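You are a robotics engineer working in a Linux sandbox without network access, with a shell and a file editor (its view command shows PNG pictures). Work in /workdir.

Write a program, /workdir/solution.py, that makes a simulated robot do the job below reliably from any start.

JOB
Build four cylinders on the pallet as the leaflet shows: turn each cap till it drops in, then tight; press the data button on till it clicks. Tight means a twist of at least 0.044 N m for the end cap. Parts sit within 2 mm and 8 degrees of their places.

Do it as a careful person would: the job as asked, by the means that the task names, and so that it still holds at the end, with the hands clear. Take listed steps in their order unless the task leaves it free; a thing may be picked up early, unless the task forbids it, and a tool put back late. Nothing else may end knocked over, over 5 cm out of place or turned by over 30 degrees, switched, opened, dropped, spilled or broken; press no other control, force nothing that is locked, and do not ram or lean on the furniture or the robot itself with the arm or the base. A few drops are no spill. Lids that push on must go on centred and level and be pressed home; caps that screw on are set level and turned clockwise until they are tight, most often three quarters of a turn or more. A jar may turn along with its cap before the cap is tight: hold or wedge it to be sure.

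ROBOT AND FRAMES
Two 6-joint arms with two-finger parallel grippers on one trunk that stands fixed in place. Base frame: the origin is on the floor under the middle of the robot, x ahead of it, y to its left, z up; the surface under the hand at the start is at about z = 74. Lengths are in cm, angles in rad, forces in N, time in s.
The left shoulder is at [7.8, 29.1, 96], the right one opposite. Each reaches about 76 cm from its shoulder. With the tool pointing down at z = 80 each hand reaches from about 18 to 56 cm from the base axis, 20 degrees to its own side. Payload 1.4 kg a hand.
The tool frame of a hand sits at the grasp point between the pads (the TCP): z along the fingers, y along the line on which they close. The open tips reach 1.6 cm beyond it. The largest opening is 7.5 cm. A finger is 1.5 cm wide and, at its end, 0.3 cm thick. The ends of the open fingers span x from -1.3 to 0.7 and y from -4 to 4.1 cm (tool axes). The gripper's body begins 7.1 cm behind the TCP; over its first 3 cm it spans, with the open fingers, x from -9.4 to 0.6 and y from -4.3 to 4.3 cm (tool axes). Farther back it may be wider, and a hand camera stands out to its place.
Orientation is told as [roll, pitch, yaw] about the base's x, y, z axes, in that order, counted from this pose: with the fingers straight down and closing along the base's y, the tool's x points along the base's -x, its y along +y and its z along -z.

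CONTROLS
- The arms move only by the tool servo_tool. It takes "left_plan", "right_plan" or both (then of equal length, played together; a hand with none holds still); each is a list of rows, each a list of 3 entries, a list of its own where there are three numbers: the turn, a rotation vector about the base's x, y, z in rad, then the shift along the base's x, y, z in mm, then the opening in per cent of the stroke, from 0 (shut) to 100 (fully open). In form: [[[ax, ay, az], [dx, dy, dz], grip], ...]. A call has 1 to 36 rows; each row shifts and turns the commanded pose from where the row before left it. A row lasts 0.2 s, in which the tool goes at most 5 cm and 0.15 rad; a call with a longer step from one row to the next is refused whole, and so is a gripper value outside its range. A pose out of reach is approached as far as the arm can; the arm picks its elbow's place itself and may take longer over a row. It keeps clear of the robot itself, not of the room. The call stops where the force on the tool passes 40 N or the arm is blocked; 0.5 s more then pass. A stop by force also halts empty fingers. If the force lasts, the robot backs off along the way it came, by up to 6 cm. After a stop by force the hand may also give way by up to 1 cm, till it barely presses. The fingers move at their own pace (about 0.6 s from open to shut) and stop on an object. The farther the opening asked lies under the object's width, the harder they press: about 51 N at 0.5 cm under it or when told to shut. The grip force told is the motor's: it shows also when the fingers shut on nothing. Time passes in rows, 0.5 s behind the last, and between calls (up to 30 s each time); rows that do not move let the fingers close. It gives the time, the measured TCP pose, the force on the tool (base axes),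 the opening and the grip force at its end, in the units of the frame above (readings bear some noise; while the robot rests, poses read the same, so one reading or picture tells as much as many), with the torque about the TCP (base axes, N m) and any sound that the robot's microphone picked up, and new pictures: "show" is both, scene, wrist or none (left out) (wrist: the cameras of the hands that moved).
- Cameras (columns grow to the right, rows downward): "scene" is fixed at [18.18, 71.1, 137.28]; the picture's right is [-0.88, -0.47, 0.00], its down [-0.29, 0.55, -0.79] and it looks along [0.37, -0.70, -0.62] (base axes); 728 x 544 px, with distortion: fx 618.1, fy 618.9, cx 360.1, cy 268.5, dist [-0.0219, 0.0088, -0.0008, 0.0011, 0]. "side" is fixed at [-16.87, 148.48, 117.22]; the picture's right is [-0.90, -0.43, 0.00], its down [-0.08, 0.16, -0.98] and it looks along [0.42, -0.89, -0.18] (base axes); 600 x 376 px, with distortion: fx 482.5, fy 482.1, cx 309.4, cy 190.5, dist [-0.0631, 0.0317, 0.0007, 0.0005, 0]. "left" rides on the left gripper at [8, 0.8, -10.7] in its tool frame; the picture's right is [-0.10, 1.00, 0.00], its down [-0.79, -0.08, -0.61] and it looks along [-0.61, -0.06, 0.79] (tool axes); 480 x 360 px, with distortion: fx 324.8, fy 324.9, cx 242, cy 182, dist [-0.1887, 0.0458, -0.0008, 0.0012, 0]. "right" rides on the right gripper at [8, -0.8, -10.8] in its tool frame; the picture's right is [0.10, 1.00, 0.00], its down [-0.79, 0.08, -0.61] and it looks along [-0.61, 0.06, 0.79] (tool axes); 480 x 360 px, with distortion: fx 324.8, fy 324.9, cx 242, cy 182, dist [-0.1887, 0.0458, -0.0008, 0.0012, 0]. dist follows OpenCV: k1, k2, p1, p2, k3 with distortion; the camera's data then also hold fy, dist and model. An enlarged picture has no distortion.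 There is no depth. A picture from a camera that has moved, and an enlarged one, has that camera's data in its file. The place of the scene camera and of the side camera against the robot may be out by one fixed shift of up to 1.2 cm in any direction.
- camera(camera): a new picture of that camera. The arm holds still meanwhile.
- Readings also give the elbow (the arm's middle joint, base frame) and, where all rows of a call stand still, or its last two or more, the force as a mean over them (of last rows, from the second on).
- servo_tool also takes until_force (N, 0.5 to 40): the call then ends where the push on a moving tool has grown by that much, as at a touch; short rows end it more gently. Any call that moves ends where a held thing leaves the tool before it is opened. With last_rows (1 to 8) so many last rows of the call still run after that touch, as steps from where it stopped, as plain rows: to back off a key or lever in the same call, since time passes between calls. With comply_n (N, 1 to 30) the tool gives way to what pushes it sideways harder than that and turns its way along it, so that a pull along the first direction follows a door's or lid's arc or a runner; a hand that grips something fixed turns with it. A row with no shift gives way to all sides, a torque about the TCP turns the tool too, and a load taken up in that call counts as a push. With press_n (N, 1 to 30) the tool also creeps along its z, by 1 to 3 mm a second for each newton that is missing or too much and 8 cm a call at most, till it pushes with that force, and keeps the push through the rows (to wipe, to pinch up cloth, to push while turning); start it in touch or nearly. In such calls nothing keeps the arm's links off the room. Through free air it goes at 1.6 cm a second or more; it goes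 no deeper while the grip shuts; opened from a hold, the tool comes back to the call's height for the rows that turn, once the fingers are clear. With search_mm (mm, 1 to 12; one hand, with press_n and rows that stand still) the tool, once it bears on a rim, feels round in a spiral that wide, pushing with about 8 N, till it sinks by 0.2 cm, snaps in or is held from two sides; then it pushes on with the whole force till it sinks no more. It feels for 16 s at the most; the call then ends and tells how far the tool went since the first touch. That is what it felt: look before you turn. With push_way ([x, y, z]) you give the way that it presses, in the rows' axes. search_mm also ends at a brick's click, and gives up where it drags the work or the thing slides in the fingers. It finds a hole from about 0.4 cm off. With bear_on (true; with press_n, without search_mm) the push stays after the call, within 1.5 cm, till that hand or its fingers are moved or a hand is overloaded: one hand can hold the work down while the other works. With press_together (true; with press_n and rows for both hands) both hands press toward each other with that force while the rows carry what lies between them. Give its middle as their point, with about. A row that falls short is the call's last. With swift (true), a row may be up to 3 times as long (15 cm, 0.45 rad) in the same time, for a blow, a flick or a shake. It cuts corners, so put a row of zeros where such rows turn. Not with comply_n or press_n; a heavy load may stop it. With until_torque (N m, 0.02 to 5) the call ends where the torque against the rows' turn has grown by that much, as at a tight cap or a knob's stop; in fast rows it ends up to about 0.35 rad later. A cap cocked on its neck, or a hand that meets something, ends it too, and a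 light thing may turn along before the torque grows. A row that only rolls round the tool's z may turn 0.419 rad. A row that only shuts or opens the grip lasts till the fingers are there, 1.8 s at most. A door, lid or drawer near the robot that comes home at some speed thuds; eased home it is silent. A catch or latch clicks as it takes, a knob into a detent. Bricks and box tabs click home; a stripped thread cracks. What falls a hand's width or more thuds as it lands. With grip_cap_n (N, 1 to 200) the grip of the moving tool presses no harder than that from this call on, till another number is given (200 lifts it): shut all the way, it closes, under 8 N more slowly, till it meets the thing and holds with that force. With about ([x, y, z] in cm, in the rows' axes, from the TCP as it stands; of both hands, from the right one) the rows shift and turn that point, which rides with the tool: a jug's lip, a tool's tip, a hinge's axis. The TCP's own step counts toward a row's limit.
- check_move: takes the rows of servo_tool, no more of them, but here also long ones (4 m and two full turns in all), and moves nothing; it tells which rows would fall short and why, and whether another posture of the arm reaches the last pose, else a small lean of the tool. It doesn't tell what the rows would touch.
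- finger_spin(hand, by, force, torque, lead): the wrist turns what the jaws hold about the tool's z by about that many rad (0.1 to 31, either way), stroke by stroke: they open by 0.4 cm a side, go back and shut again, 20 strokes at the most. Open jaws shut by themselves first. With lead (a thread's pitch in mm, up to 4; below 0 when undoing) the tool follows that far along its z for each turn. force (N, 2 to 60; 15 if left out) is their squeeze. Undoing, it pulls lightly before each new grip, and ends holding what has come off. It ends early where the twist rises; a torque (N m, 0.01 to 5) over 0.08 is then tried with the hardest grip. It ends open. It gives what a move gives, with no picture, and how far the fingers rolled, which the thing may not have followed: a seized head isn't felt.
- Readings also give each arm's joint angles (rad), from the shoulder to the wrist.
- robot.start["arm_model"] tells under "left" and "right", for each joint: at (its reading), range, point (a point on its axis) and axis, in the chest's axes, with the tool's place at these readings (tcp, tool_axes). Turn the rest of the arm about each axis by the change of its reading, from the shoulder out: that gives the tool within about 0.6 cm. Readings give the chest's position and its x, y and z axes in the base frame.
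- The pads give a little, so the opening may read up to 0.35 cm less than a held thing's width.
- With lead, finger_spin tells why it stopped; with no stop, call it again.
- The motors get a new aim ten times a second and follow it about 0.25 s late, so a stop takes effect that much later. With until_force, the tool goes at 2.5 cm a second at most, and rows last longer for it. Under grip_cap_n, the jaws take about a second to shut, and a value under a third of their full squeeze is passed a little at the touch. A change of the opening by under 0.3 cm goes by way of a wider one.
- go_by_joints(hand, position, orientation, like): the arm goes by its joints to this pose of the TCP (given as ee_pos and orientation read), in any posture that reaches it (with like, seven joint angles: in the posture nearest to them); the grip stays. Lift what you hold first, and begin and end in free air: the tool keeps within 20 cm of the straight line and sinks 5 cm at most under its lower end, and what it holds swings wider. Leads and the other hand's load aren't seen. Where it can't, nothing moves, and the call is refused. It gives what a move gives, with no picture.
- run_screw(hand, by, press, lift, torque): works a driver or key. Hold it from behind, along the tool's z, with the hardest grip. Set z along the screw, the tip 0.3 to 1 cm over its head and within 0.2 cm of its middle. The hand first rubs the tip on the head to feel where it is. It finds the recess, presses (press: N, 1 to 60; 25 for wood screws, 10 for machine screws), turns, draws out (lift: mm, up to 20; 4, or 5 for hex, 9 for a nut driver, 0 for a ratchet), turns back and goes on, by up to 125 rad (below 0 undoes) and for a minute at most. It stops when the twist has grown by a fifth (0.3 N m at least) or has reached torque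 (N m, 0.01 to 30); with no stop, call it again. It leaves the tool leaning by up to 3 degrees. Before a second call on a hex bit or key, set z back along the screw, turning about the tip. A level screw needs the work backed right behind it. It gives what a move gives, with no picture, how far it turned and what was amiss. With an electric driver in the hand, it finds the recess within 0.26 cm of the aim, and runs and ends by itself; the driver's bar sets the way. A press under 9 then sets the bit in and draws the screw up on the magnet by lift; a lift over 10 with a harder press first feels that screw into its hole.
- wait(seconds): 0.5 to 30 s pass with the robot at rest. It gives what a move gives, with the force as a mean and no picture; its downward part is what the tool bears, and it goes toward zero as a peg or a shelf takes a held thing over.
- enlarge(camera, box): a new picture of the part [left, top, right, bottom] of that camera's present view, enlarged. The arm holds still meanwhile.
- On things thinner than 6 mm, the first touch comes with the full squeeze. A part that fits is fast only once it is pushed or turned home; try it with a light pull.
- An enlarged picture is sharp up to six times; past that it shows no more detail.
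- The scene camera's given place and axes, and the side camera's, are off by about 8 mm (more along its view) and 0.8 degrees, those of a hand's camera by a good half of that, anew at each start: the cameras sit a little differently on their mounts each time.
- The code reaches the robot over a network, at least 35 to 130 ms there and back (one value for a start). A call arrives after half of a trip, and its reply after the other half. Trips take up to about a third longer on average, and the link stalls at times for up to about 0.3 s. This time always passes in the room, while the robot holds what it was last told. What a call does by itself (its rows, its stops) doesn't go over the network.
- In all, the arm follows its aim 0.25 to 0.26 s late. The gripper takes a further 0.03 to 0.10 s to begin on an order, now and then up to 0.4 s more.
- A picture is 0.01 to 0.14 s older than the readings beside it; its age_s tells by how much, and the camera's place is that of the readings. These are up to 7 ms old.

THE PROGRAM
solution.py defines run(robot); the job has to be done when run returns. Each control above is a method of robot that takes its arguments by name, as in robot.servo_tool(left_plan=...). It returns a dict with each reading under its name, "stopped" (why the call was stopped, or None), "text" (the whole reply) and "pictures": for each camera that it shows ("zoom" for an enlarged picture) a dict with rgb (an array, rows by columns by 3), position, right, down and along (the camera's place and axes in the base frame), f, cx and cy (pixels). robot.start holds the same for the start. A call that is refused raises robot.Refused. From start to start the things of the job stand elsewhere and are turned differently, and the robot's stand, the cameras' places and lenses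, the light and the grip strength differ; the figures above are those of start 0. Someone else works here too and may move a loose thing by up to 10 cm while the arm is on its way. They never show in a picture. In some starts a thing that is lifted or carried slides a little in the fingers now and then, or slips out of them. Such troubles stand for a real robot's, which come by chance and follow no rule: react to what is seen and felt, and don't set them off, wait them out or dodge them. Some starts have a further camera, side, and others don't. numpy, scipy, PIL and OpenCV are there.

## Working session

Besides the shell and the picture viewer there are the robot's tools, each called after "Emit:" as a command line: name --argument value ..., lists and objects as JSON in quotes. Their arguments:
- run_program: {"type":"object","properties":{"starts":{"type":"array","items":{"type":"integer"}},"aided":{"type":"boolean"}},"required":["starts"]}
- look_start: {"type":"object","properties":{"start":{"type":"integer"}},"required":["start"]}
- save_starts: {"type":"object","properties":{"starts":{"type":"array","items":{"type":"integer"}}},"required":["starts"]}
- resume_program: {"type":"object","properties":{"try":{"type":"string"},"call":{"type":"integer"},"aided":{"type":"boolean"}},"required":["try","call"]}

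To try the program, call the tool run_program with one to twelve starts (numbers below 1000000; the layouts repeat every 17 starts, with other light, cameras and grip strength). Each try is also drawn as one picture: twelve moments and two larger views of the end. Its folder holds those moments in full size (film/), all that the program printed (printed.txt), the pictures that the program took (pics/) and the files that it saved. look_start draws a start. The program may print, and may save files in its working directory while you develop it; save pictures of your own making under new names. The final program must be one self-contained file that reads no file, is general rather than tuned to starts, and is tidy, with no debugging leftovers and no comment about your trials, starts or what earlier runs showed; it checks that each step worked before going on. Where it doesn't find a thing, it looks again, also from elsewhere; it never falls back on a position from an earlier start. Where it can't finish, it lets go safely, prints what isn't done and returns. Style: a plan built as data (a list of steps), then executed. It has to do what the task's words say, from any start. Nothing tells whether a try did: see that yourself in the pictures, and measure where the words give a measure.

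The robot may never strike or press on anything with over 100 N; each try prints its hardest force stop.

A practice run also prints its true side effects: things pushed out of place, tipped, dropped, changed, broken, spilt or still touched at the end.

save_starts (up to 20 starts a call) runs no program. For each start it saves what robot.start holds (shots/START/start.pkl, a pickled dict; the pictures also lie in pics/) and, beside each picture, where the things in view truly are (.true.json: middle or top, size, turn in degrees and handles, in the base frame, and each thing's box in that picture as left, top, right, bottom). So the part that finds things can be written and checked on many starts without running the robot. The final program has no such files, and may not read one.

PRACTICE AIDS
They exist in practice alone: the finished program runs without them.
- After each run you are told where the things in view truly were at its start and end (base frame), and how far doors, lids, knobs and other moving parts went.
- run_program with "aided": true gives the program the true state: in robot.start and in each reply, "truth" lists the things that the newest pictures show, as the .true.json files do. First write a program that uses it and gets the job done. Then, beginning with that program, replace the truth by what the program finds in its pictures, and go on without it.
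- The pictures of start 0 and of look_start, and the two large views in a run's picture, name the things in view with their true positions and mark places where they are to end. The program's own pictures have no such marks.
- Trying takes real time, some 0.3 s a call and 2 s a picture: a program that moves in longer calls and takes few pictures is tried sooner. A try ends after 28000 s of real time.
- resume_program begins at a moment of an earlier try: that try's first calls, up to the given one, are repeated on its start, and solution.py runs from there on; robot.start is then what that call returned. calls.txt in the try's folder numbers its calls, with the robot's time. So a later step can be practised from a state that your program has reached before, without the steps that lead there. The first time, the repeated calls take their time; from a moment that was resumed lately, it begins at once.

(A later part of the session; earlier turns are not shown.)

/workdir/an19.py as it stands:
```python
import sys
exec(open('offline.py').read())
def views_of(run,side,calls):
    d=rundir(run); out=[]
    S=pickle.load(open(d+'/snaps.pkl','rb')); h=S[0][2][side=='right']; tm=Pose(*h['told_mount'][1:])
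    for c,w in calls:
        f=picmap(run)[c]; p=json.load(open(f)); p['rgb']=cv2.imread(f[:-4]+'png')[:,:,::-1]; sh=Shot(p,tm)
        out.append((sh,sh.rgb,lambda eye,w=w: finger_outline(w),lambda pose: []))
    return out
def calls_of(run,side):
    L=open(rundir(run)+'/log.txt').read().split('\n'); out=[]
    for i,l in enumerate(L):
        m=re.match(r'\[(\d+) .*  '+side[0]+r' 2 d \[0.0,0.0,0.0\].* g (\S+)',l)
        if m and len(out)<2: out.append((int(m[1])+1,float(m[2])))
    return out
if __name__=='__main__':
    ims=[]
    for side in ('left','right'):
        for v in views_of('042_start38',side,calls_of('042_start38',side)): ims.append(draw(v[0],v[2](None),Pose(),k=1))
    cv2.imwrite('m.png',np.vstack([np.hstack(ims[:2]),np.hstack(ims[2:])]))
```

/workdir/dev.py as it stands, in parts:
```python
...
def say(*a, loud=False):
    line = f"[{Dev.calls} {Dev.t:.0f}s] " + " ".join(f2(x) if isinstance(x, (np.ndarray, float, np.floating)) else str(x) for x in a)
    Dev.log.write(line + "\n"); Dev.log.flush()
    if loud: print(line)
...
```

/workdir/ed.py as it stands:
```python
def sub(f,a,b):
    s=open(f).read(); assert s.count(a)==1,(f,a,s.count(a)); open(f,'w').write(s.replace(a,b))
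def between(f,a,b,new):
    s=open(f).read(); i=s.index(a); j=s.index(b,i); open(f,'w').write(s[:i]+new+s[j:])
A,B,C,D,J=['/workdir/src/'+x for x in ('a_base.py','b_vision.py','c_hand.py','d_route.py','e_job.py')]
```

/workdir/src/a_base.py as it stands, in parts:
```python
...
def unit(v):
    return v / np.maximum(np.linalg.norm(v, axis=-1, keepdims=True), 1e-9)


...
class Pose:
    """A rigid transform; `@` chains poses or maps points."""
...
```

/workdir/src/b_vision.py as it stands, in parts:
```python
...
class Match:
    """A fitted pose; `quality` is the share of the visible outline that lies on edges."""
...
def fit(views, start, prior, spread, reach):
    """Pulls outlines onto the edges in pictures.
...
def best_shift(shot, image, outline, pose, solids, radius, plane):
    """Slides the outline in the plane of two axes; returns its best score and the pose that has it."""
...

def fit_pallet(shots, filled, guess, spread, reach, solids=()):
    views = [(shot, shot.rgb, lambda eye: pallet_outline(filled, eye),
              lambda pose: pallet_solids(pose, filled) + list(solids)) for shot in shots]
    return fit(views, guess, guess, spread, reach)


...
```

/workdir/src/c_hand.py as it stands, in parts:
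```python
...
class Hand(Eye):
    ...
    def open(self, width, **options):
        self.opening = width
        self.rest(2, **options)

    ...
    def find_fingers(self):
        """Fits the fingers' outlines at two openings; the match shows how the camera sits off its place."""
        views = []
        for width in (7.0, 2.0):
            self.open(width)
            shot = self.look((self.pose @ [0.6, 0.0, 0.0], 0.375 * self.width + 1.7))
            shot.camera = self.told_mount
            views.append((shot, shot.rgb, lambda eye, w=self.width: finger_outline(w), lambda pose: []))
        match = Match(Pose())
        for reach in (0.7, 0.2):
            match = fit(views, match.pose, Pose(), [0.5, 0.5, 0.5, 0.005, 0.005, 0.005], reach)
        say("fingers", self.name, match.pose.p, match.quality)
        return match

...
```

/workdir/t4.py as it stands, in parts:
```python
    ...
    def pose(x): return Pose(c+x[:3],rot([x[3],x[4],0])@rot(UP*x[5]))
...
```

View /workdir/m.png

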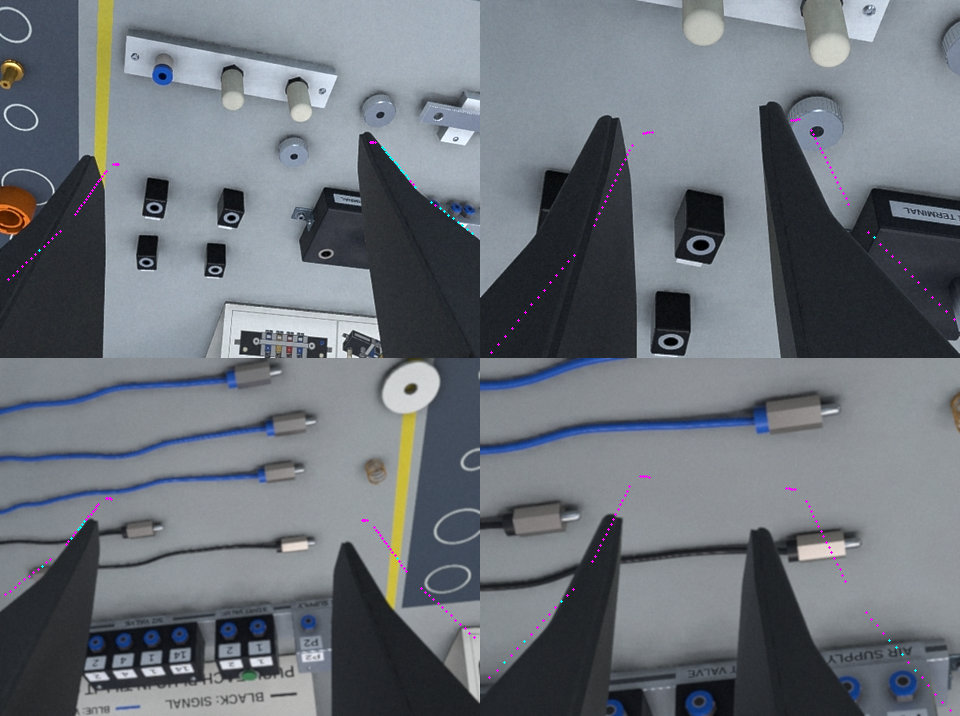

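```bash
cd /workdir && cat > e5.py <<'E'
exec(open('ed.py').read())
between(C,'        match = Match(Pose())\n        for reach in (0.7, 0.2):','        say("fingers"','''        match = fit_fingers(views)
''')
sub(B,'''def fit_pallet(shots''','''def fit_fingers(views):
    """Fits the fingers, in the tool frame, to views from a camera whose place is roughly known."""
    matches = []
    for (shot, image, outline_for, _), nearer in itertools.product(views, (0.0, 0.8, -0.8)):
        guess = Pose(nearer * unit(shot.camera.p))
        match = Match(best_shift(shot, image, outline_for(None), guess, [], 1.8, shot.camera.R[:, :2])[1])
        for reach in (0.4, 0.15):
            match = fit(views, match.pose, Pose(), [0.5, 0.5, 0.5, 0.005, 0.005, 0.005], reach)
        matches.append(match)
    return max(matches, key=lambda match: match.quality)


def fit_pallet(shots''')
E
python3 e5.py; cat > an20.py <<'E'
exec(open('an19.py').read().split("if __name__")[0])
for d in sorted(glob.glob('runs/04[02]*')):
    r=d[5:]; s=r
    for side in ('left','right'):
        V=views_of(r,side,calls_of(r,side)); m=fit_fingers(V); o=Match(Pose())
        for reach in (0.7,0.2): o=fit(V,o.pose,Pose(),[.5,.5,.5,.005,.005,.005],reach)
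        s+=f' | {m.pose.p.round(2)} {m.quality:.2f} old {o.pose.p.round(2)} {o.quality:.2f}'
    print(s)
E
python3 an20.py; grep "PLACE end\|pallet \[\|^.\{0,14\} pallet" runs/042_start44/log.txt | grep -v "fit " | cut -c1-300; grep -n "" runs/042_start44/log.txt | sed -n '/STEP 15/,/STEP 16/p' | grep -v "level" | cut -c1-150 | sed -n '1,8p;30,75p'
```

```text
040_start17 | [ 0.38  0.21 -0.59] 0.83 old [ 0.38  0.21 -0.59] 0.84 | [0.49 0.15 0.03] 0.91 old [0.49 0.15 0.03] 0.91
040_start19 | [-0.06 -0.17 -0.02] 0.89 old [-0.06 -0.17 -0.02] 0.89 | [ 0.58  0.   -1.09] 0.90 old [ 0.58  0.   -1.09] 0.90
040_start21 | [0.2  0.49 0.13] 0.85 old [0.2  0.49 0.13] 0.85 | [-0.35  0.06 -0.05] 0.95 old [-0.35  0.06 -0.05] 0.95
040_start24 | [ 0.42  0.4  -0.13] 0.91 old [ 0.42  0.4  -0.13] 0.91 | [0.14 0.05 0.05] 0.85 old [0.14 0.05 0.05] 0.85
040_start25 | [-0.13  0.28 -0.45] 0.85 old [-0.13  0.28 -0.45] 0.85 | [-0.46 -0.14  0.42] 0.81 old [-0.46 -0.14  0.42] 0.80
040_start26 | [ 0.48 -0.15 -0.07] 0.86 old [ 0.48 -0.15 -0.07] 0.86 | [ 0.51  0.16 -0.14] 0.87 old [ 0.51  0.16 -0.14] 0.87
040_start27 | [ 0.19 -0.38  0.28] 0.91 old [ 0.19 -0.38  0.28] 0.91 | [-0.01 -0.56 -0.28] 0.88 old [-0.01 -0.56 -0.28] 0.87
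040_start28 | [-0.36 -0.45  0.9 ] 0.88 old [-0.36 -0.45  0.9 ] 0.88 | [ 0.04 -0.23 -0.36] 0.86 old [ 0.04 -0.23 -0.36] 0.85
040_start29 | [-0.28 -0.07 -0.16] 0.86 old [-0.28 -0.07 -0.16] 0.86 | [0.01 0.28 0.25] 0.91 old [0.01 0.28 0.25] 0.91
040_start31 | [-0.6   0.37  0.08] 0.87 old [-0.6   0.37  0.08] 0.87 | [ 0.92  0.21 -0.68] 0.92 old [ 0.92  0.21 -0.68] 0.92
040_start32 | [ 0.42 -0.07 -1.14] 0.89 old [ 0.42 -0.07 -1.14] 0.89 | [-1.3  -0.46  2.08] 0.88 old [-0.25  0.02  0.31] 0.41
040_start33 | [-0.96 -0.11  1.21] 0.92 old [-0.96 -0.11  1.22] 0.93 | [ 0.32  0.28 -0.06] 0.91 old [ 0.32  0.28 -0.06] 0.91
042_start36 | [ 0.2   0.31 -0.2 ] 0.91 old [ 0.2   0.31 -0.2 ] 0.90 | [ 0.1   0.03 -0.28] 0.90 old [ 0.1   0.03 -0.28] 0.90
042_start38 | [ 0.74 -0.38 -0.81] 0.82 old [ 0.74 -0.38 -0.81] 0.82 | [-0.63 -0.43 -0.26] 0.91 old [-0.17 -0.13 -0.28] 0.23
042_start44 | [-0.86  0.25  0.5 ] 0.92 old [-0.86  0.25  0.5 ] 0.92 | [-0.24 -0.26  0.33] 0.79 old [-0.24 -0.26  0.33] 0.79
042_start49 | [ 0.29 -0.04 -0.11] 0.91 old [ 0.29 -0.04 -0.11] 0.91 | [-0.4   0.08  0.36] 0.81 old [-0.4   0.08  0.36] 0.81
[1 3s] PLACE workpiece pallet [38.5,-1.0,76.4] 0
[1 3s] PLACE end cap [43.4,-33.2,74.4] 0
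[1 3s] PLACE end cap [51.7,-21.4,74.4] 0
[1 3s] PLACE end cap [49.9,2.9,74.4] 0
[79 45s] pallet [39.17,-1.49,78.15] 1.51 [] end[51.0,2.0] wid[40.0,23.0] nar[47.0,20.0] sma[34.0,22.0] sma[39.0,-21.0] end[43.0,-34.0] end[52.0,-22.0] lar[28.0,3.0] spr[19.0,1.0] spr[22.0,-3.0] lar[61.0,24.0] nar[57.0,32.0] spr[41.0,-21.0] end[47.0,-34.0] spr[32.0,21.0] wid[28.0,21.0] dat[32.0,28.0]
353:[184 151s] STEP 15 end cap at pocket 1
354:[185 160s]     l 24 d [-19.47,33.9,15.62] w [0.0,0.09,0.91] -> [21.53,39.28,99.75] F [-1.0,-1.0,-1.4] T [0.08,0.01,0.05] g 1.94 0.1  
355:[186 164s]     r 15 d [22.77,6.56,-19.05] w [-0.01,-0.2,0.3] -> [45.45,-33.4,81.12] F [0.2,-0.8,2.2] T [0.03,0.07,0.01] g 5.57 0.0  
356:[187 164s]   fit 187 end cap [46.26,-33.43,73.84] moved [-0.43,0.11,-0.16] tilt [0.3,1.3] q 0.27 81
357:[189 164s]   fit 189 end cap [58.21,-34.85,74.67] moved [-0.38,0.3,0.67] tilt [1.3,1.1] q 0.33 82
358:[190 164s]   fit 190 end cap [57.43,-42.75,73.96] moved [0.14,-0.0,-0.04] tilt [-0.9,0.2] q 0.21 75
359:[191 164s]   fit 191 end cap [46.62,-33.44,74.02] moved [-0.08,0.11,0.02] tilt [0.3,1.6] q 0.33 81
360:[191 164s]   fit 191 end cap [46.65,-33.39,74.02] moved [0.03,0.05,0.01] tilt [0.3,2.6] q 0.27 81
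383:[208 191s]     l 16 d [-19.44,13.03,14.35] w [0.15,0.14,0.33] -> [26.8,19.62,99.81] F [2.0,-2.8,2.6] T [0.06,-0.01,0.07] g 7.5 0.1  
384:[210 191s]   fit 210 pallet [40.11,-1.02,77.85] moved [0.29,-0.39,-0.3] yaw 9.42 tilt [0.1,-0.3] q 0.98 308
385:[210 191s]   fit 210 pallet [40.12,-1.02,77.84] moved [0.0,-0.0,-0.0] yaw 9.41 tilt [0.1,-0.3] q 0.98 308
386:[210 191s]   fit 210 pallet [40.12,-1.02,77.84] moved [0.0,-0.0,-0.0] yaw 9.41 tilt [0.1,-0.3] q 0.98 308
388:[213 191s]   fit 213 end cap [47.2,1.92,74.0] moved [0.0,0.0,0.0] tilt [0.0,0.0] q 0.0 0
389:[216 191s]   fit 216 end cap [57.05,-48.68,74.35] moved [0.75,-0.31,0.35] tilt [0.7,0.3] q 0.55 83
390:[216 191s]   fit 216 end cap [57.16,-48.88,74.25] moved [0.11,-0.2,-0.09] tilt [0.7,0.4] q 0.59 83
391:[216 191s]   fit 216 end cap [56.66,-47.93,74.67] moved [0.03,-0.03,-0.04] tilt [1.6,0.5] q 0.58 83
392:[216 191s]   fit 216 end cap [57.7,-49.93,73.78] moved [0.02,-0.07,-0.02] tilt [0.3,0.9] q 0.57 83
393:[217 191s]   fit 217 end cap [58.37,-47.5,74.05] moved [0.37,-0.12,0.05] tilt [1.5,-2.0] q 0.48 83
394:[217 191s]   fit 217 end cap [58.44,-47.62,74.0] moved [0.07,-0.12,-0.05] tilt [1.6,-2.1] q 0.48 83
395:[217 191s]   fit 217 end cap [57.97,-46.79,74.38] moved [0.14,-0.26,-0.13] tilt [2.0,-2.4] q 0.48 83
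396:[217 191s]   fit 217 end cap [58.78,-48.33,73.68] moved [-0.14,0.14,0.08] tilt [2.3,-1.8] q 0.49 83
397:[218 191s]   fit 218 end cap [23.48,-18.71,73.79] moved [0.08,-0.23,-0.21] tilt [0.1,-0.1] q 0.93 74
398:[219 201s]     l 27 d [22.65,-15.82,-19.18] w [-0.11,-0.03,-0.84] -> [49.62,3.82,81.2] F [1.3,-1.6,0.8] T [0.08,0.11,0.01] g 5.57 0.1  
399:[220 201s]   fit 220 end cap [51.38,2.59,74.03] moved [0.05,0.1,0.03] tilt [-0.2,0.7] q 0.99 81
401:[221 203s]     l 4 d [0.54,-0.29,-4.31] w [-0.01,0.01,-0.01] -> [50.14,3.49,76.75] F [-10.8,3.8,1.8] T [0.03,-0.06,0.07] g 5.57 0.1  
402:[222 203s]   fit 222 end cap [51.34,2.68,73.95] moved [-0.0,-0.02,-0.05] tilt [0.2,0.3] q 0.99 81
404:[223 204s]     l 2 d [0.08,-0.18,-0.96] w [-0.0,0.0,-0.0] -> [50.15,3.32,75.75] F [-3.6,2.4,-0.5] T [0.02,0.04,0.04] g 5.57 0.0  
405:[223 204s] grasp err [-0.1,0.05,0.02]
406:[224 206s]     l 6 d [0.0,0.0,0.0] w [0.0,0.0,0.0] -> [50.3,3.17,75.78] F [0.1,-0.3,0.9] T [0.02,0.03,0.0] g 3.84 25.7 {'grip_cap_n': 30.0} 
407:[225 207s]     l 3 d [-0.12,0.47,2.43] w [-0.0,-0.0,0.0] -> [49.84,3.76,77.43] F [1.0,-0.3,-1.5] T [-0.03,-0.03,0.03] g 3.84 26.5  
408:[226 207s]   fit 226 end cap [50.9,3.12,75.81] moved [0.03,-0.07,0.14] tilt [0.3,-0.2] q 0.91 74
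409:[226 207s] grip [0.3,-0.01,1.5] [-0.39,-0.0,-0.92] 3.84
410:[227 213s]     l 25 d [-8.74,1.73,6.09] w [0.06,-0.01,1.49] -> [41.42,5.76,84.3] F [3.5,-2.8,0.2] T [0.06,0.07,0.03] g 3.84 26.3  
411:[228 214s]     l 1 d [-0.33,-0.39,-0.76] w [0.0,0.01,-0.0] -> [40.95,5.4,83.34] F [-4.9,4.2,-0.5] T [-0.02,-0.05,0.04] g 3.84 26.1  
412:[229 214s]   fit 229 pallet [39.96,-1.08,78.32] moved [-0.23,0.1,0.17] yaw 9.43 tilt [0.9,-0.3] q 0.96 198
414:[231 214s]   fit 230 pallet [40.0,-1.2,78.13] moved [-0.05,-0.09,-0.02] yaw 9.33 tilt [0.1,0.0] q 0.97 197
415:[231 214s]   fit 230 pallet [39.99,-1.19,78.14] moved [-0.01,0.01,0.01] yaw 9.34 tilt [0.0,-0.0] q 0.89 269
417:[231 214s]   fit 231 end cap [42.51,4.89,81.69] moved [0.03,0.0,-0.03] tilt [-0.9,-0.3] q 0.86 74
418:[231 214s] grip [0.29,-0.01,1.54] [-0.39,-0.0,-0.92] 3.84
419:[231 214s]   fit 231 wide-bore barrel [42.27,4.91,77.55] moved [-0.13,0.01,0.1] tilt [-0.1,-0.0] q 0.91 126
420:[232 216s]     l 7 d [-0.22,0.04,-1.19] w [-0.0,0.02,0.0] -> [40.91,5.2,82.39] F [1.3,-1.2,1.3] T [0.04,0.01,-0.03] g 3.84 26.4  
421:[234 216s]   fit 233 pallet [40.02,-1.21,78.15] moved [0.02,-0.03,0.0] yaw 9.43 tilt [-0.0,-0.1] q 0.97 198
422:[234 216s]   fit 233 pallet [40.0,-1.21,78.17] moved [-0.02,0.01,0.02] yaw 9.52 tilt [-0.1,-0.2] q 0.89 261
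424:[234 216s]   fit 234 end cap [42.45,4.75,80.64] moved [0.0,-0.0,0.0] tilt [-0.2,-0.0] q 0.95 74
425:[234 216s] grip [0.28,-0.01,1.54] [-0.38,0.0,-0.92] 3.84
426:[234 216s]   fit 234 wide-bore barrel [42.27,4.91,77.49] moved [-0.1,0.03,0.04] tilt [0.2,0.1] q 0.92 84
427:[234 216s] hover end cap [0.18,-0.16,0.63] [-0.23,-0.02] [0.0,0.0,0.0]
428:[235 218s]     l 6 d [-0.18,0.16,-0.22] w [-0.0,0.0,0.0] -> [40.78,5.4,82.15] F [-4.0,3.2,1.4] T [0.06,0.04,0.04] g 3.84 26.1  
429:[237 218s]   fit 236 pallet [40.08,-1.13,78.0] moved [0.09,0.09,-0.15] yaw 9.59 tilt [0.2,0.0] q 0.96 197
430:[237 218s]   fit 236 pallet [40.08,-1.13,78.0] moved [0.0,-0.0,0.0] yaw 9.58 tilt [0.2,-0.0] q 0.83 257
432:[237 218s]   fit 237 end cap [42.28,4.87,80.52] moved [-0.02,-0.0,0.01] tilt [-0.4,0.2] q 0.93 74
433:[237 218s] grip [0.3,-0.01,1.52] [-0.39,-0.0,-0.92] 3.84
434:[237 218s]   fit 237 wide-bore barrel [42.36,4.96,77.56] moved [-0.11,-0.01,0.11] tilt [0.2,0.1] q 0.91 70
435:[237 218s] hover end cap [-0.08,-0.09,0.44] [-0.35,0.25] [0.0,0.0,0.0]
```

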